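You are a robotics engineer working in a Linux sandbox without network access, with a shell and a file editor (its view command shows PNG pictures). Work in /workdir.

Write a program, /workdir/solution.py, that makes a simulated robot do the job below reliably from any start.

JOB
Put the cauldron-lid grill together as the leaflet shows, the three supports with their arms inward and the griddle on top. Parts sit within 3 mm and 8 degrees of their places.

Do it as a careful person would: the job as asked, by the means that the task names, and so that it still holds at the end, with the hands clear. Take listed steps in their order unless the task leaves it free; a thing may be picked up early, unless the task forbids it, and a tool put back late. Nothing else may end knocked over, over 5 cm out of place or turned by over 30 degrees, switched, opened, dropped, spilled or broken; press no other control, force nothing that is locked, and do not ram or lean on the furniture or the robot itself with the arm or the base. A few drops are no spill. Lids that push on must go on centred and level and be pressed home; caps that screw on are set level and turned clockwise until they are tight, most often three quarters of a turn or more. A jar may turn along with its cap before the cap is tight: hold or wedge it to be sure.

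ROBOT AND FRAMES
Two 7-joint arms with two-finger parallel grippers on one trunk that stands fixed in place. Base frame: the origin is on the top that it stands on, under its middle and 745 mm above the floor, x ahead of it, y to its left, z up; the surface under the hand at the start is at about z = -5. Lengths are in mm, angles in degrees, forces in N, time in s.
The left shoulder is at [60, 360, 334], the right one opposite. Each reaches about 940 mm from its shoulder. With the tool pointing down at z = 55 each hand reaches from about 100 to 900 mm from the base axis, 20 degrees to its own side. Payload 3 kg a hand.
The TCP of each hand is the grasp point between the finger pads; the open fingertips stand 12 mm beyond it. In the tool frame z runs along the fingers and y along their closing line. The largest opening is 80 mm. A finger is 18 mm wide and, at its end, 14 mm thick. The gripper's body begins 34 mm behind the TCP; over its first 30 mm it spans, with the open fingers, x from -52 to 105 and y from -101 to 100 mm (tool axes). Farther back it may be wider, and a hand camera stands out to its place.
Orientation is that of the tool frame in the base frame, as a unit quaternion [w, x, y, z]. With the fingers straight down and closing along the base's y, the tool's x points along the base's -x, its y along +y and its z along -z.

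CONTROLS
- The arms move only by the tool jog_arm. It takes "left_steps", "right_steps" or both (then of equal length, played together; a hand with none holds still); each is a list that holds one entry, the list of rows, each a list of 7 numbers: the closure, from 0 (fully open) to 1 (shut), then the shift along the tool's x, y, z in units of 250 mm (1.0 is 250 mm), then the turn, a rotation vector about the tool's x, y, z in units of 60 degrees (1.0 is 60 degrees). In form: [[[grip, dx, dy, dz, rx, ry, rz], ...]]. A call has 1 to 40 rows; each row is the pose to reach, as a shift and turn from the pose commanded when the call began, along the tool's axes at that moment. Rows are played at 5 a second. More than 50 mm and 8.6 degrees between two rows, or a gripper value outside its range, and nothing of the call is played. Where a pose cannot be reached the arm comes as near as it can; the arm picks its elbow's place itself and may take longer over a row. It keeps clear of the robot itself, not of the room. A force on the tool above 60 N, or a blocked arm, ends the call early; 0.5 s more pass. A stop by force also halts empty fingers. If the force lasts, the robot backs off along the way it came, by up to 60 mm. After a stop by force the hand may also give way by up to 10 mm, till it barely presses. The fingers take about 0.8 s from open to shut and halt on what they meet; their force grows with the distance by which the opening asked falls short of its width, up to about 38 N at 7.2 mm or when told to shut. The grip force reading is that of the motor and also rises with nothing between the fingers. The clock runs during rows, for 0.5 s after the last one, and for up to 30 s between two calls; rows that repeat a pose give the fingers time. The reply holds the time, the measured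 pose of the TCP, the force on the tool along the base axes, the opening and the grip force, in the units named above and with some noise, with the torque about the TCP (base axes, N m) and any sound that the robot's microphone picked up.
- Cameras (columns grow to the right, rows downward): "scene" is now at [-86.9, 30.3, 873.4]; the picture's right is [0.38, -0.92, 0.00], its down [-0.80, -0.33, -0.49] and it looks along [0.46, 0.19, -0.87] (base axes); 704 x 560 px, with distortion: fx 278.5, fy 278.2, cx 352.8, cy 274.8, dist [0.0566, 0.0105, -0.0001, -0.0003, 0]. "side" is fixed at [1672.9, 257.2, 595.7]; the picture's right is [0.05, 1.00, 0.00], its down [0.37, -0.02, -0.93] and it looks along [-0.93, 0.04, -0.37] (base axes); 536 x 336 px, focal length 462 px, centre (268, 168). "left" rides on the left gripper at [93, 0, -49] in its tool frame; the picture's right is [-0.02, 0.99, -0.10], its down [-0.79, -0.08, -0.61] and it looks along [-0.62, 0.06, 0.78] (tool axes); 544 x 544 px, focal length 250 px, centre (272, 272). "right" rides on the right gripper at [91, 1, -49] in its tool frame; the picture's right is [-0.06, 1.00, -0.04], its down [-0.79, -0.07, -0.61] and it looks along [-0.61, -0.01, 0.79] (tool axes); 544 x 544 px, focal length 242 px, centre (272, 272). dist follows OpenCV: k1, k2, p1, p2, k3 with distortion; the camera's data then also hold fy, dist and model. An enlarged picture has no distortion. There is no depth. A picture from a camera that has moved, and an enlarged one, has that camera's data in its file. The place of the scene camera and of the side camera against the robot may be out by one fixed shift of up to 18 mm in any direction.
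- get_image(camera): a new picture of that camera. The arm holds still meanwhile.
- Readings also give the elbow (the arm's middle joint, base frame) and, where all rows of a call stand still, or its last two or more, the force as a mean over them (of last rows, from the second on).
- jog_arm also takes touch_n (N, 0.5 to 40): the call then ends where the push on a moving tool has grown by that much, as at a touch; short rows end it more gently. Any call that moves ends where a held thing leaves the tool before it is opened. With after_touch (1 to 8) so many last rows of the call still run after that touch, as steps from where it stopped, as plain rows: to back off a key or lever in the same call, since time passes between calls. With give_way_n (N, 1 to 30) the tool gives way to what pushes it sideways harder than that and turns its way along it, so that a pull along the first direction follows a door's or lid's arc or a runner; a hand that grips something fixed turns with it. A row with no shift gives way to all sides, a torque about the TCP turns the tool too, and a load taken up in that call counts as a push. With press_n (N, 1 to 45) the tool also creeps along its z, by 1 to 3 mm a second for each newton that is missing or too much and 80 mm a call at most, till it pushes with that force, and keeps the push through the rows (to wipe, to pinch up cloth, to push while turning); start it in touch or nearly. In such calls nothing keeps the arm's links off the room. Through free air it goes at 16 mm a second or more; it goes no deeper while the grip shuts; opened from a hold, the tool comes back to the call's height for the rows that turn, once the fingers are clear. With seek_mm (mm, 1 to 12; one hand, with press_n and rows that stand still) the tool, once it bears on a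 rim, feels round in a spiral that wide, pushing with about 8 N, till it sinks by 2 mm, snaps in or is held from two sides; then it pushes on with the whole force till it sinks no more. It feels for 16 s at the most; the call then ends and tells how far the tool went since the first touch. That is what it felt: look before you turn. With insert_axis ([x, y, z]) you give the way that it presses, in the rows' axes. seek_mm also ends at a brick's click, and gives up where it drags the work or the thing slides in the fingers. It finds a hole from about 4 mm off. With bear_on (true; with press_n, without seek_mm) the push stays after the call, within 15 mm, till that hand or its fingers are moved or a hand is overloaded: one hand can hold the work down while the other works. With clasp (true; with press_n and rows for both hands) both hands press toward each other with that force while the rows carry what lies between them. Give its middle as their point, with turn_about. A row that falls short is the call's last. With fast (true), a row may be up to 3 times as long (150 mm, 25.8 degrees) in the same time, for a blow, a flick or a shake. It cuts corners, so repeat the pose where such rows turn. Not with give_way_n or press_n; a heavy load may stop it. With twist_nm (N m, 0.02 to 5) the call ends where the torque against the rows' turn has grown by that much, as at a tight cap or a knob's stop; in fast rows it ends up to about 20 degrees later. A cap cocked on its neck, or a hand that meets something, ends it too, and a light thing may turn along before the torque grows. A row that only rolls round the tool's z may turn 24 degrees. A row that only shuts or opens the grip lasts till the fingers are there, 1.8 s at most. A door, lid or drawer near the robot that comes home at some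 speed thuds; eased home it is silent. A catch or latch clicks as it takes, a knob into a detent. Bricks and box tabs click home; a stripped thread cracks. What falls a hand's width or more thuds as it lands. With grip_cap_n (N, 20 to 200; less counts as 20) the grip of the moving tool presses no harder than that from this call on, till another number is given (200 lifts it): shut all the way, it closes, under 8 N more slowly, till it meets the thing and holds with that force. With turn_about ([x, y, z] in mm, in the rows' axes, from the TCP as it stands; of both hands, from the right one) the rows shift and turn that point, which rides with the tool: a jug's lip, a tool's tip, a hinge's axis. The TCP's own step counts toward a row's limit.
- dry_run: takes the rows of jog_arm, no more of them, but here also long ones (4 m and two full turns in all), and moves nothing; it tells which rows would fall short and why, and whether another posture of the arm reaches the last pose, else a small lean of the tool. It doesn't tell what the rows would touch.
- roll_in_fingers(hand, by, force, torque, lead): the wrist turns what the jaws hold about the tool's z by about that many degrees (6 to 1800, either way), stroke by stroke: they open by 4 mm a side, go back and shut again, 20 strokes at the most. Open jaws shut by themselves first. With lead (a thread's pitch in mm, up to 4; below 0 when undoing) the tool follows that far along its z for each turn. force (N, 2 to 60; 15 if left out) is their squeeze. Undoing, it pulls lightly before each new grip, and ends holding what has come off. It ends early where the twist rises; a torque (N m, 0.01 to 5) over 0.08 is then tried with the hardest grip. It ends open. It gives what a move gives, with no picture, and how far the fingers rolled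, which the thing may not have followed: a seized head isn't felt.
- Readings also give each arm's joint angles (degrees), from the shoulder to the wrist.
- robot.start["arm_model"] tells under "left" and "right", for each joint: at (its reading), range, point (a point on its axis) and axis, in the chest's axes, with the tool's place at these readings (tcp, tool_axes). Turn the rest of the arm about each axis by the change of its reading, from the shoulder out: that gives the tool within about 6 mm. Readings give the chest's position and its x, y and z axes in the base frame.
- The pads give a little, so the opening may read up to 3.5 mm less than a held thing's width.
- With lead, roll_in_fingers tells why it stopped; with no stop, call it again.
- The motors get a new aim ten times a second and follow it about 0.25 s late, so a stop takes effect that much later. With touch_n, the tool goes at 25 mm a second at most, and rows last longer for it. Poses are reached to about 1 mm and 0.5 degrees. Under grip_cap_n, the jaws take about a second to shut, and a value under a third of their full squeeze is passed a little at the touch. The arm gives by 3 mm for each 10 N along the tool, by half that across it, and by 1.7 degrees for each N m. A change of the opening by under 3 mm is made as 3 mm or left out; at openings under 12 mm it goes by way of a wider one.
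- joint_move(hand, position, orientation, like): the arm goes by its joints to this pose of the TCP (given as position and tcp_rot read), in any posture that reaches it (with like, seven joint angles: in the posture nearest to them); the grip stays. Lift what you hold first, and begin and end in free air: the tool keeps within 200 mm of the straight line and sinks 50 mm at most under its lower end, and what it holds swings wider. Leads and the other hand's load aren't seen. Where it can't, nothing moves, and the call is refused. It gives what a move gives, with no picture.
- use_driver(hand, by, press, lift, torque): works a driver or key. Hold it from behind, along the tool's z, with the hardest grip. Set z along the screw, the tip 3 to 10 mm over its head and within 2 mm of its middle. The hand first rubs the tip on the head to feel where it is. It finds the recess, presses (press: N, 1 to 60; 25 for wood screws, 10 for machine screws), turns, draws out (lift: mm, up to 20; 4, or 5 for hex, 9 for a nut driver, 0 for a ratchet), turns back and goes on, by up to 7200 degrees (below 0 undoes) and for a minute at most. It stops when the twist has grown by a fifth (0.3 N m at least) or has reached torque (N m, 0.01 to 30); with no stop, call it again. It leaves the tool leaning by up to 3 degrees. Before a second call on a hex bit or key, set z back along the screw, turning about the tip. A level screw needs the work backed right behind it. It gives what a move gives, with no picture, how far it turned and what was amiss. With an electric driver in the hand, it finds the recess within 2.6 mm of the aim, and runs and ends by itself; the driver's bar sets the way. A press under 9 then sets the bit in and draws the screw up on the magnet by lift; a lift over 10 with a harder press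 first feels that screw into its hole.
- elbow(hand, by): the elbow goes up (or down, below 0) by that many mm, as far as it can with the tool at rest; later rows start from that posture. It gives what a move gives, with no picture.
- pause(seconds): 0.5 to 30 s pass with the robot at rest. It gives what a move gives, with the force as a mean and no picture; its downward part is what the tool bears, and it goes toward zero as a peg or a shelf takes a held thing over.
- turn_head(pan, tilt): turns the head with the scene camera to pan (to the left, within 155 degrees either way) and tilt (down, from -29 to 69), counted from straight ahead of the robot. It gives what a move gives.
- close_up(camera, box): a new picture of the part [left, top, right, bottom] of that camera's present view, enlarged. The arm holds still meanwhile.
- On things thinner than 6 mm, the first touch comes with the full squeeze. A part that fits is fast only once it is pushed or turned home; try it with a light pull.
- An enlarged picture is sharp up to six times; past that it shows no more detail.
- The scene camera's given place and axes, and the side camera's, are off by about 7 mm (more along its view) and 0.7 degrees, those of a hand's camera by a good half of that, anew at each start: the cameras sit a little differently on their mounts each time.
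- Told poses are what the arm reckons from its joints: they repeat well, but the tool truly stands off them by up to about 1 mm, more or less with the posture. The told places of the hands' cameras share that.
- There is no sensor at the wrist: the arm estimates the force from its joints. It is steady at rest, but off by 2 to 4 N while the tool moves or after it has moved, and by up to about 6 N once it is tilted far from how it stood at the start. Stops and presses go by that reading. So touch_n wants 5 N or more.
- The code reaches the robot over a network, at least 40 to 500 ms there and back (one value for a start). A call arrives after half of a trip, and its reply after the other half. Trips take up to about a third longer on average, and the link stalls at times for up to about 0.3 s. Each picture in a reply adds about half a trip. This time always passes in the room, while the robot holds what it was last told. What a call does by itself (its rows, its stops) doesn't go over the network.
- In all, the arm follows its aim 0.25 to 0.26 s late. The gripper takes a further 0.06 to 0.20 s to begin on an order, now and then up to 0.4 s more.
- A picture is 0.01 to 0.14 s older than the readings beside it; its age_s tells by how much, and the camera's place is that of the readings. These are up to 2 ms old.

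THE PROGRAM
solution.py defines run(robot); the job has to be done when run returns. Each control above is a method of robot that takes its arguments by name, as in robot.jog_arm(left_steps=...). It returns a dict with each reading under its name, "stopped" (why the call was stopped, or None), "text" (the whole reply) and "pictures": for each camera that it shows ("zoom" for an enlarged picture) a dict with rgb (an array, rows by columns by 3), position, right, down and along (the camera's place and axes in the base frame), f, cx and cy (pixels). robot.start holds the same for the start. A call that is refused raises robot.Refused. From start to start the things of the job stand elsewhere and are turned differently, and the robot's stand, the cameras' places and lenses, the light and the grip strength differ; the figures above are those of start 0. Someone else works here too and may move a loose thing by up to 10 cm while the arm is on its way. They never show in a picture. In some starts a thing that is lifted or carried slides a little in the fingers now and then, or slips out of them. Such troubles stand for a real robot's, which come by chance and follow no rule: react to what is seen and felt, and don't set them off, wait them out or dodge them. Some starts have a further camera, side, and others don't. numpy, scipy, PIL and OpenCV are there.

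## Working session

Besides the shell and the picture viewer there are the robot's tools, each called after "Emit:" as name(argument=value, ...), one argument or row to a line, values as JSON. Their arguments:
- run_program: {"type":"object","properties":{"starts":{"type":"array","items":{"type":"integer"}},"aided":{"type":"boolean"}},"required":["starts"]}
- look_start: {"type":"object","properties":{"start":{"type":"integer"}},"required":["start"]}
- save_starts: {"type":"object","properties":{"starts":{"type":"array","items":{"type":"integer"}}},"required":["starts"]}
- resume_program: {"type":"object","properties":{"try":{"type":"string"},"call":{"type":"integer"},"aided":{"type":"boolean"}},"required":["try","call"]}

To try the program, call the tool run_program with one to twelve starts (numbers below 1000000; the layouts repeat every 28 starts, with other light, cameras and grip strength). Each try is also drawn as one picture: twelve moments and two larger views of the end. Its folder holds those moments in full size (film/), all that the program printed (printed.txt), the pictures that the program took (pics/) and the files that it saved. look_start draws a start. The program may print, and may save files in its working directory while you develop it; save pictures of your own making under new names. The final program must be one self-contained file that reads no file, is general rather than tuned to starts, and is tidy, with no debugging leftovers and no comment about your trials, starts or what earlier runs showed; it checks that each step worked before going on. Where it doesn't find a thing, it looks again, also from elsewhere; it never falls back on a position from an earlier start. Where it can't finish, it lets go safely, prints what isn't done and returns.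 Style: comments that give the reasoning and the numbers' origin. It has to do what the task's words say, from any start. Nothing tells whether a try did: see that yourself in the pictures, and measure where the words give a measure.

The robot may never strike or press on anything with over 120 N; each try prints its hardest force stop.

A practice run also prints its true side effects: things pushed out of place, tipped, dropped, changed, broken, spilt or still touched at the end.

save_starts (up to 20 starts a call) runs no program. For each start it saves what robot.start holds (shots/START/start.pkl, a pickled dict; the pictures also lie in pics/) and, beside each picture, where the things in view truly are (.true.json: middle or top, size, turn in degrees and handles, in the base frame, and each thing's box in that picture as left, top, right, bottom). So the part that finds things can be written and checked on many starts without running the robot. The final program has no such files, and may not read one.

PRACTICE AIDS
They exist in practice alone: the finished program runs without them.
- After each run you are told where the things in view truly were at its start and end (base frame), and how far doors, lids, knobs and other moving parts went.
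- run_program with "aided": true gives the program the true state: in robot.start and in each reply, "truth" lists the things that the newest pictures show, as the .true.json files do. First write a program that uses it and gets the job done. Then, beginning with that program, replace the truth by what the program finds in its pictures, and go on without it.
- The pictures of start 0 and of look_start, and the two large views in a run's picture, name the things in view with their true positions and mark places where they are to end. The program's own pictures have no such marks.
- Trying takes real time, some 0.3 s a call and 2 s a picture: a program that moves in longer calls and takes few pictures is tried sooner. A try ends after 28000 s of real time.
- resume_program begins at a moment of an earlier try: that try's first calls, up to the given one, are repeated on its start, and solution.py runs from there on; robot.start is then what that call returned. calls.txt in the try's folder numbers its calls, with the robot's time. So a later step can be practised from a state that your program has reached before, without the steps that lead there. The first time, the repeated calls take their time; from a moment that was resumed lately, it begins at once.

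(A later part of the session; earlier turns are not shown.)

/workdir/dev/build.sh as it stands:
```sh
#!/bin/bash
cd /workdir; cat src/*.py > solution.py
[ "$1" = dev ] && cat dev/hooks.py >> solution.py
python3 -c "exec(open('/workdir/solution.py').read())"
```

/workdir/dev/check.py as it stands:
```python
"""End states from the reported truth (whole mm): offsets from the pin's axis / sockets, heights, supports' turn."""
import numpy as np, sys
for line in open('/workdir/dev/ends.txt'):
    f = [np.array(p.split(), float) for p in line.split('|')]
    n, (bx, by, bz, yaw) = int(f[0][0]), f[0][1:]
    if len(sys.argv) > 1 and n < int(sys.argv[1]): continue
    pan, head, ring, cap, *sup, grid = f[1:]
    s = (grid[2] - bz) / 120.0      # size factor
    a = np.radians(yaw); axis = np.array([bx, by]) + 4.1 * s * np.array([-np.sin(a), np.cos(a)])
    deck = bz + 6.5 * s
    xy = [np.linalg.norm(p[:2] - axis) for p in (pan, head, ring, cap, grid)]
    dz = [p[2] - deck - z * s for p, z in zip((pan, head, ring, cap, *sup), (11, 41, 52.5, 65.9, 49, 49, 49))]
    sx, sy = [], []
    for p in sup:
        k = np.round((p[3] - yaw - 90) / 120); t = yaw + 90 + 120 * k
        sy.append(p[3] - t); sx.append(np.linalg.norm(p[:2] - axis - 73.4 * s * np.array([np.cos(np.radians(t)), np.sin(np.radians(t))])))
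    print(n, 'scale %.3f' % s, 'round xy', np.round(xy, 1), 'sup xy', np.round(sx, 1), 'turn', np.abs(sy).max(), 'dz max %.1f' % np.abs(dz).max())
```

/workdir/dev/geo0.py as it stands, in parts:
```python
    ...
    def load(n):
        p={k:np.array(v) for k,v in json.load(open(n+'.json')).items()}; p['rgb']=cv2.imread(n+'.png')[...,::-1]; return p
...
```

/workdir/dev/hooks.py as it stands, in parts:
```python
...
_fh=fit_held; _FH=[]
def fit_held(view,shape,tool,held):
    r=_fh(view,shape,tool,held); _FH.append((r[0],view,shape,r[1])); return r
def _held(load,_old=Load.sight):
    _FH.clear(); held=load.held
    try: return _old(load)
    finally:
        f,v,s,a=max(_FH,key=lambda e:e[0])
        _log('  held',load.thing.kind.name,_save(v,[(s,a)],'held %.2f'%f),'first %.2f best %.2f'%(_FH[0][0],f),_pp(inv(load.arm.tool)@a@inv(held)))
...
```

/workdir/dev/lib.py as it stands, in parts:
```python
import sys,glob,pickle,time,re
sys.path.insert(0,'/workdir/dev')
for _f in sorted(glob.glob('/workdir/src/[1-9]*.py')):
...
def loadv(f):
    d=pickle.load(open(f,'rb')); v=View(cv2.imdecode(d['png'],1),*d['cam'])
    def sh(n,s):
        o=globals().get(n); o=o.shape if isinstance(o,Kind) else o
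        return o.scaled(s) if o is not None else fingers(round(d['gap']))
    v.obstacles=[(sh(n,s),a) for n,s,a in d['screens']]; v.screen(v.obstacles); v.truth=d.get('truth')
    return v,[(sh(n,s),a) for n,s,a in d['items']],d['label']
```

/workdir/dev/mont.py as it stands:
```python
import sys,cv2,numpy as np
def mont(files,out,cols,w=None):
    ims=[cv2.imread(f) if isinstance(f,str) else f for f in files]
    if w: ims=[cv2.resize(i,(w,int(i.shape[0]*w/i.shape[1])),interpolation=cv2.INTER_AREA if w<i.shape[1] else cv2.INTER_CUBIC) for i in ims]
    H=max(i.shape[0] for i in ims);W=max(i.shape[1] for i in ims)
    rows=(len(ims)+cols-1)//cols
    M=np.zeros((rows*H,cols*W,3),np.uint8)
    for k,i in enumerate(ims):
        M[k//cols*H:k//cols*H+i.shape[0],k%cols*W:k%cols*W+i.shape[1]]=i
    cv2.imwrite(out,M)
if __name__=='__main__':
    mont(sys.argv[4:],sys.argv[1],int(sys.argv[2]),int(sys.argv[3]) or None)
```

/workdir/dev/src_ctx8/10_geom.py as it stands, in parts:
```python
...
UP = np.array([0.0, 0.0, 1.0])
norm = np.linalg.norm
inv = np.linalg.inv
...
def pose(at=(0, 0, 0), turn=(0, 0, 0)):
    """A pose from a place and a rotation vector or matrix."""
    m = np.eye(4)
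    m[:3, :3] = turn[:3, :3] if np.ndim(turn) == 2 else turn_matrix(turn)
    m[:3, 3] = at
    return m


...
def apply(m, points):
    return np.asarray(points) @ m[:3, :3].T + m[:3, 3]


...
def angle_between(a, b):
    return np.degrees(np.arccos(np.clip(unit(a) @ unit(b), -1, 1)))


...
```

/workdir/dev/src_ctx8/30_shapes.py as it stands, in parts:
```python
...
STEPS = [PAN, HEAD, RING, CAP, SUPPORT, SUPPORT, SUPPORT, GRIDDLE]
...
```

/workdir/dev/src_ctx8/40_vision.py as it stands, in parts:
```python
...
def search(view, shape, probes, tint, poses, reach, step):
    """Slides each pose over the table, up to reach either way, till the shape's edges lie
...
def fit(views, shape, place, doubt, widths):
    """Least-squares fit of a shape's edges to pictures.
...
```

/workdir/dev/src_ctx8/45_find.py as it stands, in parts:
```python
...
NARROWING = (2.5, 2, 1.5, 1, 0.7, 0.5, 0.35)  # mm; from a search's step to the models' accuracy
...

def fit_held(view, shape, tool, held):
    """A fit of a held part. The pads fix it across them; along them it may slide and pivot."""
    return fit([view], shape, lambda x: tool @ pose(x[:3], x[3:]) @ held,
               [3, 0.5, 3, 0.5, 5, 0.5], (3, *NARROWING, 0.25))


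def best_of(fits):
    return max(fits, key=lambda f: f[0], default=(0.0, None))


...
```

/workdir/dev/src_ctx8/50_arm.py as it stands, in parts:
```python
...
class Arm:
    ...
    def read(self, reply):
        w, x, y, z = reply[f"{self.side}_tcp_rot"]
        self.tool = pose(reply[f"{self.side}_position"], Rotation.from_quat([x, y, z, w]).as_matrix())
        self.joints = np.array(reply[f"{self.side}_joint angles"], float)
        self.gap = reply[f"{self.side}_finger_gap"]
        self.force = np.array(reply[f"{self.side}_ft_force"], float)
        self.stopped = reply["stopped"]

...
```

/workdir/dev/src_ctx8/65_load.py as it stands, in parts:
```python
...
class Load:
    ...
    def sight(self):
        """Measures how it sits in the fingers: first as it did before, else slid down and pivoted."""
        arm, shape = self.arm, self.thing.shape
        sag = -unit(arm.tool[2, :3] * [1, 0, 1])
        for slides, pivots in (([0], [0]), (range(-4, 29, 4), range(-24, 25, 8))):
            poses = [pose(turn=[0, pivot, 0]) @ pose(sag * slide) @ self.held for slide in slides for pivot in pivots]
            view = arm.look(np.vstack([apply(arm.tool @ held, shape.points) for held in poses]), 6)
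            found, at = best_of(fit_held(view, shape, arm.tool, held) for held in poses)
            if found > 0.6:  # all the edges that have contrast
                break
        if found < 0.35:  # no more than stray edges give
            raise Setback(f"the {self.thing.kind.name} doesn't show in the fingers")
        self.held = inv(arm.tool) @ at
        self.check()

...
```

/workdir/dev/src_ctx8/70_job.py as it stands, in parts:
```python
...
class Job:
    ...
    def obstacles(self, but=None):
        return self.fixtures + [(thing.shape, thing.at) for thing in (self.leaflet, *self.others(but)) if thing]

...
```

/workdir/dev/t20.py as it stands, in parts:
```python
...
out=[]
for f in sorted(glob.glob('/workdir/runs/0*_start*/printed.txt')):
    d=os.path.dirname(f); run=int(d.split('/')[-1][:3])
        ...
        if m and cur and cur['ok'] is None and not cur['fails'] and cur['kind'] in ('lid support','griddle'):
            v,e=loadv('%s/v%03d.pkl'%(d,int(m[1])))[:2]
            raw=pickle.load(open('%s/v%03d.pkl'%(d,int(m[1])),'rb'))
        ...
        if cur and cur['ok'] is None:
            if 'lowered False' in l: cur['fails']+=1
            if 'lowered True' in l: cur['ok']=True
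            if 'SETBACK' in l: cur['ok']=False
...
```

```bash
cd /workdir
cat > dev/t21.py <<'E'
"""Inward displacement of each placed support's lip vs. failed lowerings of the griddle."""
import glob,re,sys,os,pickle
sys.path.insert(0,'/workdir/dev')
from lib import *
np.set_printoptions(precision=1,suppress=True)
res=[]
for f in sorted(glob.glob('/workdir/runs/0*_start*/printed.txt')):
    d=os.path.dirname(f); run=int(d.split('/')[-1][:3])
    if run not in (24,25,28,30,31,33,38): continue
    step=None; lips=[]; fails=0; done=False; last=None; body=None
    for l in open(f):
        if 'STEP' in l: step=l
        m=re.search(r'fit sight_body \[(\d+)\]',l)
        if m: body=pickle.load(open('%s/v%03d.pkl'%(d,int(m[1])),'rb'))['items'][0][2]
        if m and 'griddle' in step and not lips:
            raw=pickle.load(open('%s/v%03d.pkl'%(d,int(m[1])),'rb'))
            lips=[95.5*s-norm(apply(inv(body)@a,np.array([7.5,0,97.7])*s)[:2]) for n,s,a in raw['screens'] if n=='SUPPORT']
        if lips and not done:
            fails+='lowered False' in l
            done='lowered True' in l
    if done: res.append((max(lips),d.split('/')[-1],np.array(lips),fails))
res.sort(key=lambda r:-r[0])
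print('; '.join('%s %s f%d'%(r[1].replace('_start','/'),r[2],r[3]) for r in res))
E
python3 dev/t21.py
```

```text
033/12 [6.3 7.  7.7] f0; 024/15 [7.6 5.3 5.3] f0; 031/123 [1.6 7.4 4.9] f0; 031/124 [2.7 7.3 6.2] f0; 030/14 [1.8 7.3 1.8] f0; 030/23 [0.1 7.3 1.4] f0; 030/24 [0.9 7.2 6.5] f0; 024/6 [7.2 1.2 5.9] f0; 033/7 [5.6 7.2 5. ] f0; 028/115 [6.4 6.9 0.2] f0; 028/119 [6.9 6.4 6.5] f0; 024/25 [6.8 2.1 0.9] f0; 025/106 [0.1 1.5 6.7] f0; 025/100 [2.2 6.6 6.3] f0; 033/5 [0.8 5.3 6.6] f0; 031/120 [-0.7  1.6  6.5] f0; 024/26 [6.5 5.6 2.5] f0; 024/21 [1.3 6.4 5.2] f1; 031/126 [6.2 5.4 6.4] f0; 031/122 [5.7 6.3 5.7] f1; 028/112 [6.3 1.1 0.6] f0; 024/14 [6.2 6.1 6. ] f0; 033/3 [2.1 0.2 6.2] f0; 033/9 [5.9 6.2 5.6] f0; 025/107 [ 6.2 -0.5  0.7] f0; 030/22 [6.1 0.6 3.8] f0; 028/113 [1.3 6.1 5.9] f3; 024/8 [0.6 1.6 6. ] f0; 038/225 [ 2.1  5.9 -0. ] f0; 031/121 [ 0.9 -0.1  5.9] f0; 033/1 [1.4 5.5 5.8] f0; 038/113 [4.3 3.  5.7] f8; 030/20 [5.7 0.4 0.8] f0; 028/116 [0.9 1.9 5.6] f0; 025/102 [0.3 5.6 0.5] f0; 031/125 [3.2 5.4 1.7] f0; 025/101 [1.  5.2 5.4] f0; 028/117 [1.4 4.8 5.4] f0; 025/103 [2.4 0.7 1.9] f0; 028/114 [0.7 0.1 2.2] f0; 025/104 [-0.9  0.7  1.4] f0; 031/108 [1.4 1.4 1.4] f0
```

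```bash
cd /workdir
python3 - <<'E'
import pickle,numpy as np,sys
sys.path.insert(0,'/workdir/dev')
from lib import *
o=pickle.load(open('/tmp/t20.pkl','rb'))
for kind,name in (('griddle','cauldron lid griddle'),('lid support','lid support')):
    rows=[]
    for c in o:
        if c['kind']!=kind or len(c['seq'])<3: continue
        n,(t,l),old=c['seq'][-1]
        d=pickle.load(open('/workdir/runs/%s/v%03d.pkl'%(c['f'],n),'rb'))
        tool=d['screens'][0][2]; a=d['items'][0][2]
        tr=[x for x in d['truth'] or [] if x['name']==name]
        if not tr or norm(old)>8: continue
        x=min(tr,key=lambda x:norm(np.array(x['centre'])-a[:3,3]))
        rows.append((l[1],angle_between((tool@c['held'])[:3,2],UP),angle_between(a[:3,2],UP),x['tilt'],c['fails']))
    R=np.array(rows); print(kind,len(R),'mean |tilt est - true|: firm %.2f pivoted %.2f'%(abs(R[:,1]-R[:,3]).mean(),abs(R[:,2]-R[:,3]).mean()))
    print('; '.join('%.1f/%.1f/%d%s'%(r[1],r[2],r[3],'!'*(r[4]>0)) for r in rows if abs(r[0])>0.8))
E
```

```text
griddle 34 mean |tilt est - true|: firm 0.36 pivoted 0.54
2.1/0.9/2; 1.3/0.4/1; 2.2/0.7/1!; 1.8/0.2/1!; 1.4/0.3/1; 2.1/1.1/2; 1.5/0.3/1; 1.5/0.7/1; 1.7/0.4/1!
lid support 94 mean |tilt est - true|: firm 0.36 pivoted 0.46
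0.6/0.3/0; 0.5/0.2/1; 1.1/0.3/1; 0.5/0.6/0; 1.2/0.4/1; 1.1/0.2/0; 0.7/0.5/0; 1.6/0.6/1; 0.3/0.2/0; 0.9/0.4/1; 0.3/0.8/0; 0.8/0.4/1; 0.1/1.3/0!; 0.3/1.2/0; 0.5/0.5/0; 0.5/3.9/0!; 0.7/0.3/0; 2.1/0.5/2!
```

```bash
cd /workdir && cat > dev/t22.py <<'E'
"""Sequential replay of in-hand fits under a 'pivot only if clearly better' rule, against the true tilt/centre."""
import glob,re,sys,os,pickle,collections
sys.path.insert(0,'/workdir/dev')
from lib import *
gains=(-9,0.05,0.08,0.12)
K={k.name:k for k in STEPS}; E=collections.defaultdict(list)
for f in sorted(glob.glob('/workdir/runs/0*_start*/printed.txt')):
    d=os.path.dirname(f); run=int(d.split('/')[-1][:3])
    if run not in (24,25,28,30,31,33,38) or d.endswith('028_start108') or d.endswith('025_start108'): continue
    helds=None
    for l in open(f):
        if ' plan ' in l or 'PASSED' in l: helds=None
        m=re.search(r'held (.*) (\d+) first \S+ best (\S+) \[(.*)\] \[(.*)\]',l)
        if not m: continue
        v,((shape,a),),_=loadv('%s/v%03d.pkl'%(d,int(m[2]))); tool=v.obstacles[0][1]
        x=np.array((m[4]+' '+m[5]).split(),float)
        if helds is None: helds=[inv(pose(x[:3],x[3:]))@inv(tool)@a]*len(gains)
        if norm(x[:3])>3.5 or abs(x[4])>8: helds=[inv(tool)@a]*len(gains)   # a real slide: the wide search's business
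        tr=[t for t in v.truth or [] if t['name'].endswith(m[1])]
        row=[]; memo={}
        for i,g in enumerate(gains):
            held=helds[i]; key=held.tobytes()
            if key not in memo: memo[key]=[fit([v],shape,lambda x:tool@pose(x[:3],x[3:])@held,[3,.5,3,.5,p,.5],(3,*NARROWING,.25)) for p in (.05,5)]
            firm,piv=memo[key]; fo,at=piv if piv[0]>firm[0]+g else firm
            helds[i]=inv(tool)@at
            if tr:
                t=min(tr,key=lambda t:norm(np.array(t['centre'])-a[:3,3])); row.append(angle_between(at[:3,2],UP)-t['tilt'])
        if row and t['tilt']<30: E[m[1]].append(row)
for k,r in E.items():
    r=abs(np.array(r)); print(k,len(r),'mean',r.mean(0).round(2),'>1.2:',(r>1.2).sum(0),'>2:',(r>2).sum(0),'max',r.max(0).round(1))
E
time python3 dev/t22.py
```

```text
drip pan 139 mean [0.25 0.26 0.27 0.28] >1.2: [0 0 0 0] >2: [0 0 0 0] max [0.8 0.8 0.8 0.8]
burner head 141 mean [0.57 0.42 0.42 0.41] >1.2: [4 1 0 0] >2: [0 0 0 0] max [1.6 1.2 1.1 1.1]
flame ring 135 mean [0.27 0.32 0.33 0.33] >1.2: [0 0 0 0] >2: [0 0 0 0] max [0.8 0.9 0.9 1. ]
burner cap 145 mean [0.66 0.64 0.66 0.68] >1.2: [13 11 10 10] >2: [4 3 3 4] max [4.9 5.4 5.4 4.4]
lid support 416 mean [0.46 0.33 0.33 0.34] >1.2: [22  0  1  2] >2: [14  0  0  0] max [4.1 1.1 1.8 1.8]
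griddle 154 mean [0.56 0.41 0.4  0.43] >1.2: [4 1 0 3] >2: [0 0 0 3] max [1.8 1.5 1.1 2.4]
real	2m55.863s
user	2m48.720s
sys	0m2.073s
```

```bash
cd /workdir && python3 - <<'E'
import re
def sub(f,a,b):
    s=open(f).read(); assert s.count(a)==1,(f,a); open(f,'w').write(s.replace(a,b))
sub('src/45_find.py','''def fit_held(view, shape, tool, held):
    """A fit of a held part. The pads fix it across them; along them it may slide and pivot."""
    return fit([view], shape, lambda x: tool @ pose(x[:3], x[3:]) @ held,
               [3, 0.5, 3, 0.5, 5, 0.5], (3, *NARROWING, 0.25))
''','''def fit_held(view, shape, tool, held, pivot):
    """A fit of a held part. The pads fix it across them; along them it may slide, and pivot by so much."""
    return fit([view], shape, lambda x: tool @ pose(x[:3], x[3:]) @ held,
               [3, 0.5, 3, 0.5, pivot, 0.5], (3, *NARROWING, 0.25))
''')
sub('src/65_load.py','best_of(fit_held(view, shape, arm.tool, held) for held in poses)','best_of(fit_held(view, shape, arm.tool, held, pivot=5) for held in poses)')
sub('src/65_load.py','''        self.held = inv(arm.tool) @ at
''','''        # One picture hardly tells a slight pivot from a slide, and each degree puts a support's peg
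        # 1 mm off. So a pivot has to explain more than the 6 % of the edges that it can gain by chance.
        steady, unturned = fit_held(view, shape, arm.tool, self.held, pivot=0.05)
        self.held = inv(arm.tool) @ (at if found > steady + 0.06 else unturned)
''')
sub('dev/hooks.py','''def fit_held(view,shape,tool,held):
    r=_fh(view,shape,tool,held);''','''def fit_held(view,shape,tool,held,pivot):
    r=_fh(view,shape,tool,held,pivot);''')
sub('dev/hooks.py','f,v,s,a=max(_FH,key=lambda e:e[0])','f,v,s,a=max(_FH,key=lambda e:e[0]); a=load.arm.tool@load.held')
E
dev/build.sh dev && echo built
```

```text
built
```

Emit:
run_program(
  starts=[225,113,122,126],
  aided=true,
)

```text
start 225: the program ran to its end; ended at 940 s after 543 calls; force stops 0; side effects: none; picture: runs/039_start225/film.png
truly, at the start (base frame, mm): grill body middle [437.0, 155.0, 36.0], turned 132.0 degrees; drip pan middle [217.0, -18.0, 14.0], turned 55.0 degrees; burner head middle [651.0, 257.0, 29.0], turned -95.0 degrees; flame ring middle [732.0, 369.0, 11.0], turned 112.0 degrees; burner cap middle [465.0, 369.0, 11.0], turned 65.0 degrees; lid support middle [109.0, 57.0, 51.0], turned 132.0 degrees; lid support middle [149.0, 93.0, 51.0], turned 132.0 degrees; lid support middle [188.0, 130.0, 51.0], turned 132.0 degrees; cauldron lid griddle middle [580.0, 428.0, 30.0], turned -23.0 degrees; grill leaflet middle [389.0, 578.0, 122.0], turned 38.0 degrees; burner parts board middle [605.0, 353.0, -1.0], turned 43.0 degrees; grill parts board middle [207.0, 29.0, 6.0], turned 42.0 degrees
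truly, at the end (base frame, mm): grill body middle [437.0, 155.0, 36.0], turned 132.0 degrees; drip pan middle [435.0, 152.0, 53.0], turned 97.0 degrees; burner head middle [434.0, 153.0, 82.0], turned -113.0 degrees; flame ring middle [434.0, 153.0, 94.0], turned 76.0 degrees; burner cap middle [434.0, 153.0, 107.0], turned 34.0 degrees; lid support middle [381.0, 105.0, 90.0], turned -138.0 degrees; lid support middle [502.0, 130.0, 90.0], turned -18.0 degrees; lid support middle [420.0, 223.0, 90.0], turned 102.0 degrees; cauldron lid griddle middle [434.0, 153.0, 154.0], turned -55.0 degrees

start 113: the program ran to its end; ended at 790 s after 521 calls; force stops 0; side effects: none; picture: runs/039_start113/film.png
truly, at the start (base frame, mm): grill body middle [437.0, 155.0, 36.0], turned 132.0 degrees; drip pan middle [217.0, -17.0, 14.0], turned 55.0 degrees; burner head middle [651.0, 258.0, 29.0], turned -95.0 degrees; flame ring middle [732.0, 369.0, 11.0], turned 112.0 degrees; burner cap middle [465.0, 369.0, 11.0], turned 65.0 degrees; lid support middle [109.0, 57.0, 51.0], turned 132.0 degrees; lid support middle [149.0, 93.0, 51.0], turned 132.0 degrees; lid support middle [188.0, 130.0, 51.0], turned 132.0 degrees; cauldron lid griddle middle [579.0, 428.0, 30.0], turned -23.0 degrees; grill leaflet middle [388.0, 579.0, 122.0], turned 38.0 degrees; burner parts board middle [605.0, 353.0, -1.0], turned 43.0 degrees
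truly, at the end (base frame, mm): grill body middle [437.0, 155.0, 36.0], turned 132.0 degrees; drip pan middle [435.0, 153.0, 53.0], turned 97.0 degrees; burner head middle [435.0, 153.0, 82.0], turned -113.0 degrees; flame ring middle [435.0, 153.0, 94.0], turned 80.0 degrees; burner cap middle [435.0, 153.0, 107.0], turned 33.0 degrees; lid support middle [382.0, 105.0, 90.0], turned -138.0 degrees; lid support middle [502.0, 131.0, 90.0], turned -18.0 degrees; lid support middle [420.0, 223.0, 90.0], turned 102.0 degrees; cauldron lid griddle middle [435.0, 153.0, 154.0], turned -56.0 degrees

start 122: the program ran to its end; ended at 873 s after 519 calls; force stops 0; side effects: none; picture: runs/039_start122/film.png
truly, at the start (base frame, mm): grill body middle [368.0, -289.0, 38.0], turned -42.0 degrees; drip pan middle [155.0, -35.0, 16.0], turned 71.0 degrees; burner head middle [589.0, -151.0, 27.0], turned -138.0 degrees; flame ring middle [559.0, -316.0, 13.0], turned 164.0 degrees; burner cap middle [670.0, -501.0, 13.0], turned -151.0 degrees; lid support middle [236.0, 68.0, 52.0], turned 56.0 degrees; lid support middle [280.0, 39.0, 52.0], turned 56.0 degrees; lid support middle [323.0, 10.0, 52.0], turned 56.0 degrees; cauldron lid griddle middle [714.0, -292.0, 31.0], turned -108.0 degrees; grill leaflet middle [767.0, -92.0, 127.0], turned -35.0 degrees; burner parts board middle [629.0, -336.0, 2.0], turned -31.0 degrees
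truly, at the end (base frame, mm): grill body middle [368.0, -289.0, 38.0], turned -42.0 degrees; drip pan middle [371.0, -286.0, 54.0], turned 104.0 degrees; burner head middle [371.0, -285.0, 83.0], turned -157.0 degrees; flame ring middle [371.0, -285.0, 94.0], turned 167.0 degrees; burner cap middle [371.0, -285.0, 106.0], turned 167.0 degrees; lid support middle [392.0, -352.0, 90.0], turned -72.0 degrees; lid support middle [417.0, -234.0, 90.0], turned 48.0 degrees; lid support middle [302.0, -271.0, 90.0], turned 168.0 degrees; cauldron lid griddle middle [370.0, -287.0, 152.0], turned 0.0 degrees

start 126: the program ran to its end; ended at 851 s after 519 calls; force stops 0; side effects: none; picture: runs/039_start126/film.png
truly, at the start (base frame, mm): grill body middle [376.0, -204.0, 35.0], turned -38.0 degrees; drip pan middle [134.0, -110.0, 12.0], turned -114.0 degrees; burner head middle [418.0, -376.0, 23.0], turned -131.0 degrees; flame ring middle [579.0, -426.0, 7.0], turned 178.0 degrees; burner cap middle [607.0, -509.0, 7.0], turned -13.0 degrees; lid support middle [211.0, 59.0, 50.0], turned 52.0 degrees; lid support middle [256.0, 24.0, 50.0], turned 52.0 degrees; lid support middle [300.0, -10.0, 50.0], turned 52.0 degrees; cauldron lid griddle middle [680.0, -308.0, 27.0], turned -45.0 degrees; grill leaflet middle [741.0, -71.0, 115.0], turned -39.0 degrees; burner parts board middle [599.0, -345.0, -5.0], turned -36.0 degrees
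truly, at the end (base frame, mm): grill body middle [376.0, -204.0, 35.0], turned -38.0 degrees; drip pan middle [379.0, -200.0, 52.0], turned -77.0 degrees; burner head middle [378.0, -201.0, 83.0], turned -111.0 degrees; flame ring middle [378.0, -201.0, 95.0], turned -71.0 degrees; burner cap middle [379.0, -201.0, 108.0], turned 8.0 degrees; lid support middle [406.0, -270.0, 91.0], turned -68.0 degrees; lid support middle [425.0, -142.0, 91.0], turned 52.0 degrees; lid support middle [305.0, -189.0, 91.0], turned 172.0 degrees; cauldron lid griddle middle [379.0, -201.0, 157.0], turned -23.0 degrees
```

```bash
cd /workdir && python3 dev/t19.py 39 39; grep -H -E "SETBACK|Traceback" runs/039_start*/printed.txt | cut -c1-140; dev/build.sh && awk 'length>120' solution.py | wc -l; grep -c "dev hooks" solution.py; diff dev/solution_ctx8.py solution.py; cp solution.py dev/solution_ctx8b.py
```

```text
drip pan [(0, 4)]
burner head [(0, 4)]
flame ring [(0, 4)]
burner cap [(0, 4)]
lid support [(0, 12)]
griddle [(0, 4)]
runs/039_start225/printed.txt:[ 497] SETBACK the left hand did not arrive (stopped in row 4 (left hand): the held thing left the tool; the c
runs/039_start225/printed.txt:[ 497] SETBACK the burner cap is not in the fingers
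0
0
630,631c630,631
< def fit_held(view, shape, tool, held):
<     """A fit of a held part. The pads fix it across them; along them it may slide and pivot."""
---
> def fit_held(view, shape, tool, held, pivot):
>     """A fit of a held part. The pads fix it across them; along them it may slide, and pivot by so much."""
633c633
<                [3, 0.5, 3, 0.5, 5, 0.5], (3, *NARROWING, 0.25))
---
>                [3, 0.5, 3, 0.5, pivot, 0.5], (3, *NARROWING, 0.25))
1319c1319
<             found, at = best_of(fit_held(view, shape, arm.tool, held) for held in poses)
---
>             found, at = best_of(fit_held(view, shape, arm.tool, held, pivot=5) for held in poses)
1324c1324,1327
<         self.held = inv(arm.tool) @ at
---
>         # One picture hardly tells a slight pivot from a slide, and each degree puts a support's peg
>         # 1 mm off. So a pivot has to explain more than the 6 % of the edges that it can gain by chance.
>         steady, unturned = fit_held(view, shape, arm.tool, self.held, pivot=0.05)
>         self.held = inv(arm.tool) @ (at if found > steady + 0.06 else unturned)
```

Emit:
run_program(
  starts=[308,309,310,311,312,313,314,315],
)

```text
start 308: the program ran to its end; ended at 910 s after 561 calls; force stops 0; side effects: none; picture: runs/040_start308/film.png
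truly, at the start (base frame, mm): grill body middle [425.0, 184.0, 40.0], turned 26.0 degrees; drip pan middle [240.0, 50.0, 17.0], turned -163.0 degrees; burner head middle [590.0, 319.0, 31.0], turned -103.0 degrees; flame ring middle [688.0, 266.0, 12.0], turned 143.0 degrees; burner cap middle [777.0, 342.0, 11.0], turned 14.0 degrees; lid support middle [87.0, 114.0, 55.0], turned 128.0 degrees; lid support middle [132.0, 150.0, 55.0], turned 128.0 degrees; lid support middle [176.0, 185.0, 55.0], turned 128.0 degrees; cauldron lid griddle middle [593.0, 474.0, 32.0], turned 85.0 degrees; grill leaflet middle [395.0, 565.0, 121.0], turned 34.0 degrees; burner parts board middle [619.0, 360.0, 0.0], turned 34.0 degrees
truly, at the end (base frame, mm): grill body middle [425.0, 184.0, 40.0], turned 26.0 degrees; drip pan middle [423.0, 188.0, 58.0], turned 178.0 degrees; burner head middle [424.0, 188.0, 89.0], turned -120.0 degrees; flame ring middle [423.0, 188.0, 101.0], turned 124.0 degrees; burner cap middle [424.0, 187.0, 115.0], turned -21.0 degrees; lid support middle [381.0, 126.0, 97.0], turned -124.0 degrees; lid support middle [499.0, 183.0, 97.0], turned -4.0 degrees; lid support middle [391.0, 255.0, 97.0], turned 116.0 degrees; cauldron lid griddle middle [424.0, 188.0, 164.0], turned 51.0 degrees
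Trying again: the burner cap has moved.
The grill is together.

start 309: the program ran to its end; ended at 989 s after 570 calls; force stops 0; side effects: none; picture: runs/040_start309/film.png
truly, at the start (base frame, mm): grill body middle [437.0, 155.0, 36.0], turned 132.0 degrees; drip pan middle [217.0, -18.0, 14.0], turned 55.0 degrees; burner head middle [651.0, 257.0, 29.0], turned -95.0 degrees; flame ring middle [732.0, 369.0, 11.0], turned 112.0 degrees; burner cap middle [465.0, 369.0, 11.0], turned 65.0 degrees; lid support middle [109.0, 57.0, 51.0], turned 132.0 degrees; lid support middle [149.0, 93.0, 51.0], turned 132.0 degrees; lid support middle [188.0, 130.0, 51.0], turned 132.0 degrees; cauldron lid griddle middle [580.0, 428.0, 30.0], turned -23.0 degrees; grill leaflet middle [389.0, 578.0, 122.0], turned 38.0 degrees; burner parts board middle [605.0, 353.0, -1.0], turned 43.0 degrees
truly, at the end (base frame, mm): grill body middle [437.0, 155.0, 36.0], turned 132.0 degrees; drip pan middle [435.0, 152.0, 53.0], turned 97.0 degrees; burner head middle [435.0, 153.0, 82.0], turned -113.0 degrees; flame ring middle [434.0, 153.0, 94.0], turned 79.0 degrees; burner cap middle [434.0, 152.0, 107.0], turned 33.0 degrees; lid support middle [381.0, 105.0, 90.0], turned -138.0 degrees; lid support middle [502.0, 131.0, 90.0], turned -18.0 degrees; lid support middle [420.0, 223.0, 90.0], turned 102.0 degrees; cauldron lid griddle middle [434.0, 153.0, 154.0], turned -57.0 degrees
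Trying again: the burner cap is not in the fingers.
Trying again: the burner cap is not in the fingers.
The grill is together.

start 310: the program ran to its end; ended at 812 s after 540 calls; force stops 0; side effects: none; picture: runs/040_start310/film.png
truly, at the start (base frame, mm): grill body middle [499.0, -9.0, 42.0], turned -161.0 degrees; drip pan middle [242.0, -8.0, 19.0], turned 173.0 degrees; burner head middle [683.0, 7.0, 33.0], turned 37.0 degrees; flame ring middle [859.0, 114.0, 14.0], turned 78.0 degrees; burner cap middle [758.0, 30.0, 14.0], turned 136.0 degrees; lid support middle [167.0, 160.0, 57.0], turned 92.0 degrees; lid support middle [224.0, 162.0, 57.0], turned 92.0 degrees; lid support middle [282.0, 164.0, 57.0], turned 92.0 degrees; cauldron lid griddle middle [744.0, 222.0, 34.0], turned 30.0 degrees; grill leaflet middle [656.0, 435.0, 124.0], turned 12.0 degrees; burner parts board middle [740.0, 141.0, 2.0], turned 20.0 degrees
truly, at the end (base frame, mm): grill body middle [499.0, -9.0, 42.0], turned -161.0 degrees; drip pan middle [500.0, -13.0, 60.0], turned -152.0 degrees; burner head middle [500.0, -13.0, 92.0], turned 26.0 degrees; flame ring middle [499.0, -13.0, 104.0], turned 49.0 degrees; burner cap middle [500.0, -13.0, 118.0], turned 125.0 degrees; lid support middle [526.0, -85.0, 100.0], turned -71.0 degrees; lid support middle [425.0, 1.0, 100.0], turned 169.0 degrees; lid support middle [550.0, 45.0, 100.0], turned 49.0 degrees; cauldron lid griddle middle [500.0, -12.0, 168.0], turned 4.0 degrees
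Trying again: the burner cap is not in the fingers.
The grill is together.

start 311: the program ran to its end; ended at 1103 s after 569 calls; force stops 0; side effects: none; picture: runs/040_start311/film.png
truly, at the start (base frame, mm): grill body middle [427.0, 157.0, 40.0], turned 30.0 degrees; drip pan middle [254.0, -55.0, 17.0], turned 14.0 degrees; burner head middle [593.0, 190.0, 31.0], turned 2.0 degrees; flame ring middle [501.0, 350.0, 12.0], turned 74.0 degrees; burner cap middle [695.0, 267.0, 12.0], turned -147.0 degrees; lid support middle [104.0, 108.0, 56.0], turned 122.0 degrees; lid support middle [153.0, 138.0, 56.0], turned 122.0 degrees; lid support middle [201.0, 168.0, 56.0], turned 122.0 degrees; cauldron lid griddle middle [684.0, 426.0, 32.0], turned -179.0 degrees; grill leaflet middle [450.0, 546.0, 124.0], turned 31.0 degrees; burner parts board middle [646.0, 325.0, 0.0], turned 29.0 degrees
truly, at the end (base frame, mm): grill body middle [427.0, 157.0, 40.0], turned 30.0 degrees; drip pan middle [425.0, 161.0, 59.0], turned 60.0 degrees; burner head middle [425.0, 161.0, 90.0], turned 32.0 degrees; flame ring middle [426.0, 161.0, 102.0], turned 44.0 degrees; burner cap middle [425.0, 161.0, 116.0], turned -163.0 degrees; lid support middle [387.0, 94.0, 98.0], turned -120.0 degrees; lid support middle [501.0, 160.0, 98.0], turned -1.0 degrees; lid support middle [387.0, 226.0, 98.0], turned 119.0 degrees; cauldron lid griddle middle [425.0, 160.0, 166.0], turned 150.0 degrees
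Trying again: the burner head is not in the fingers.
Trying again: the burner head is not in the fingers.
The grill is together.

start 312: the program ran to its end; ended at 804 s after 511 calls; force stops 0; side effects: none; picture: runs/040_start312/film.png
truly, at the start (base frame, mm): grill body middle [473.0, -114.0, 39.0], turned -11.0 degrees; drip pan middle [181.0, -127.0, 15.0], turned -50.0 degrees; burner head middle [628.0, -279.0, 29.0], turned -54.0 degrees; flame ring middle [714.0, -258.0, 9.0], turned 30.0 degrees; burner cap middle [815.0, -301.0, 9.0], turned -9.0 degrees; lid support middle [179.0, 65.0, 55.0], turned 74.0 degrees; lid support middle [236.0, 49.0, 55.0], turned 74.0 degrees; lid support middle [293.0, 33.0, 55.0], turned 74.0 degrees; cauldron lid griddle middle [828.0, -131.0, 30.0], turned 50.0 degrees; grill leaflet middle [762.0, 133.0, 127.0], turned -14.0 degrees
truly, at the end (base frame, mm): grill body middle [473.0, -114.0, 39.0], turned -11.0 degrees; drip pan middle [473.0, -110.0, 58.0], turned 1.0 degrees; burner head middle [473.0, -110.0, 91.0], turned -34.0 degrees; flame ring middle [473.0, -110.0, 103.0], turned 43.0 degrees; burner cap middle [473.0, -110.0, 117.0], turned 10.0 degrees; lid support middle [399.0, -135.0, 99.0], turned -161.0 degrees; lid support middle [534.0, -161.0, 99.0], turned -41.0 degrees; lid support middle [489.0, -32.0, 99.0], turned 80.0 degrees; cauldron lid griddle middle [474.0, -110.0, 169.0], turned 54.0 degrees
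The grill is together.

start 313: the program ran to its end; ended at 893 s after 521 calls; force stops 0; side effects: none; picture: runs/040_start313/film.png
truly, at the start (base frame, mm): grill body middle [427.0, 173.0, 32.0], turned 32.0 degrees; drip pan middle [324.0, -61.0, 11.0], turned -104.0 degrees; burner head middle [615.0, 259.0, 24.0], turned 38.0 degrees; flame ring middle [713.0, 285.0, 7.0], turned -63.0 degrees; burner cap middle [757.0, 341.0, 7.0], turned 99.0 degrees; lid support middle [153.0, 63.0, 45.0], turned 121.0 degrees; lid support middle [196.0, 89.0, 46.0], turned 121.0 degrees; lid support middle [240.0, 115.0, 45.0], turned 121.0 degrees; cauldron lid griddle middle [690.0, 475.0, 25.0], turned 4.0 degrees; grill leaflet middle [468.0, 591.0, 117.0], turned 37.0 degrees; burner parts board middle [636.0, 373.0, -4.0], turned 32.0 degrees
truly, at the end (base frame, mm): grill body middle [427.0, 173.0, 32.0], turned 32.0 degrees; drip pan middle [425.0, 176.0, 48.0], turned -72.0 degrees; burner head middle [425.0, 177.0, 76.0], turned 25.0 degrees; flame ring middle [425.0, 177.0, 86.0], turned -76.0 degrees; burner cap middle [425.0, 177.0, 98.0], turned 71.0 degrees; lid support middle [492.0, 178.0, 83.0], turned 2.0 degrees; lid support middle [389.0, 234.0, 83.0], turned 122.0 degrees; lid support middle [393.0, 117.0, 83.0], turned -118.0 degrees; cauldron lid griddle middle [425.0, 177.0, 143.0], turned -40.0 degrees
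The grill is together.

start 314: the program ran to its end; ended at 872 s after 525 calls; force stops 0; side effects: none; picture: runs/040_start314/film.png
truly, at the start (base frame, mm): grill body middle [564.0, 87.0, 39.0], turned 10.0 degrees; drip pan middle [260.0, -35.0, 16.0], turned -149.0 degrees; burner head middle [751.0, 55.0, 31.0], turned -87.0 degrees; flame ring middle [890.0, 86.0, 12.0], turned 8.0 degrees; burner cap middle [707.0, 134.0, 12.0], turned 46.0 degrees; lid support middle [234.0, 118.0, 54.0], turned 100.0 degrees; lid support middle [289.0, 127.0, 54.0], turned 100.0 degrees; lid support middle [343.0, 137.0, 54.0], turned 100.0 degrees; cauldron lid griddle middle [859.0, 219.0, 32.0], turned -44.0 degrees; grill parts board middle [303.0, 39.0, 8.0], turned 10.0 degrees; grill leaflet middle [747.0, 440.0, 125.0], turned 7.0 degrees
truly, at the end (base frame, mm): grill body middle [564.0, 87.0, 39.0], turned 10.0 degrees; drip pan middle [563.0, 91.0, 56.0], turned -108.0 degrees; burner head middle [563.0, 91.0, 87.0], turned -91.0 degrees; flame ring middle [563.0, 91.0, 98.0], turned 48.0 degrees; burner cap middle [562.0, 91.0, 112.0], turned 42.0 degrees; lid support middle [633.0, 67.0, 94.0], turned -20.0 degrees; lid support middle [549.0, 164.0, 94.0], turned 100.0 degrees; lid support middle [506.0, 43.0, 95.0], turned -139.0 degrees; cauldron lid griddle middle [562.0, 91.0, 160.0], turned -63.0 degrees
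The grill is together.

start 315: the program ran to its end; ended at 925 s after 523 calls; force stops 0; side effects: none; picture: runs/040_start315/film.png
truly, at the start (base frame, mm): grill body middle [394.0, -248.0, 35.0], turned -36.0 degrees; drip pan middle [177.0, -186.0, 13.0], turned -54.0 degrees; burner head middle [475.0, -385.0, 27.0], turned -8.0 degrees; flame ring middle [649.0, -500.0, 9.0], turned -162.0 degrees; burner cap middle [565.0, -460.0, 9.0], turned 74.0 degrees; lid support middle [182.0, -9.0, 49.0], turned 61.0 degrees; lid support middle [229.0, -35.0, 49.0], turned 61.0 degrees; lid support middle [276.0, -61.0, 49.0], turned 61.0 degrees; cauldron lid griddle middle [714.0, -312.0, 28.0], turned -54.0 degrees; grill leaflet middle [744.0, -97.0, 118.0], turned -32.0 degrees; grill parts board middle [188.0, -111.0, 5.0], turned -29.0 degrees; burner parts board middle [635.0, -365.0, -3.0], turned -32.0 degrees
truly, at the end (base frame, mm): grill body middle [394.0, -248.0, 35.0], turned -36.0 degrees; drip pan middle [396.0, -245.0, 52.0], turned -16.0 degrees; burner head middle [397.0, -245.0, 81.0], turned 15.0 degrees; flame ring middle [397.0, -245.0, 92.0], turned -138.0 degrees; burner cap middle [397.0, -245.0, 105.0], turned 52.0 degrees; lid support middle [426.0, -311.0, 89.0], turned -66.0 degrees; lid support middle [439.0, -188.0, 88.0], turned 54.0 degrees; lid support middle [326.0, -237.0, 89.0], turned 174.0 degrees; cauldron lid griddle middle [396.0, -246.0, 152.0], turned 15.0 degrees
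The grill is together.
```

```bash
cd /workdir
cat >> dev/ends.txt <<'E'
308 425 184 40 26 | 423 188 58 | 424 188 89 | 423 188 101 | 424 187 115 | 381 126 97 -124 | 499 183 97 -4 | 391 255 97 116 | 424 188 164
309 437 155 36 132 | 435 152 53 | 435 153 82 | 434 153 94 | 434 152 107 | 381 105 90 -138 | 502 131 90 -18 | 420 223 90 102 | 434 153 154
310 499 -9 42 -161 | 500 -13 60 | 500 -13 92 | 499 -13 104 | 500 -13 118 | 526 -85 100 -71 | 425 1 100 169 | 550 45 100 49 | 500 -12 168
311 427 157 40 30 | 425 161 59 | 425 161 90 | 426 161 102 | 425 161 116 | 387 94 98 -120 | 501 160 98 -1 | 387 226 98 119 | 425 160 166
312 473 -114 39 -11 | 473 -110 58 | 473 -110 91 | 473 -110 103 | 473 -110 117 | 399 -135 99 -161 | 534 -161 99 -41 | 489 -32 99 80 | 474 -110 169
313 427 173 32 32 | 425 176 48 | 425 177 76 | 425 177 86 | 425 177 98 | 492 178 83 2 | 389 234 83 122 | 393 117 83 -118 | 425 177 143
314 564 87 39 10 | 563 91 56 | 563 91 87 | 563 91 98 | 562 91 112 | 633 67 94 -20 | 549 164 94 100 | 506 43 95 -139 | 562 91 160
315 394 -248 35 -36 | 396 -245 52 | 397 -245 81 | 397 -245 92 | 397 -245 105 | 426 -311 89 -66 | 439 -188 88 54 | 326 -237 89 174 | 396 -246 152
E
python3 dev/check.py 308
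```

```text
308 scale 1.033 round xy [0.2 0.9 0.2 1.2 0.9] sup xy [1.1 0.5 1.5] turn 0.0 dz max 0.4
309 scale 0.983 round xy [1.  1.2 0.7 0.3 0.7] sup xy [1.2 1.2 1. ] turn 0.0 dz max 0.7
310 scale 1.050 round xy [0.4 0.4 1.4 0.4 1.1] sup xy [1.1 0.7 1. ] turn 0.0 dz max 0.4
311 scale 1.050 round xy [0.3 0.3 1.2 0.3 0.7] sup xy [0.7 1.2 1.6] turn 1.0 dz max 0.6
312 scale 1.083 round xy [0.9 0.9 0.9 0.9 0.4] sup xy [0.6 0.8 0.4] turn 1.0 dz max 0.5
313 scale 0.925 round xy [0.2 0.8 0.8 0.8 0.8] sup xy [1.  0.2 0.7] turn 0.0 dz max 1.0
314 scale 1.008 round xy [0.3 0.3 0.3 1.3 1.3] sup xy [1.3 1.4 0.8] turn 1.0 dz max 1.0
315 scale 0.975 round xy [0.4 0.7 0.7 0.7 1.3] sup xy [1.  1.3 0.9] turn 0.0 dz max 1.1
```

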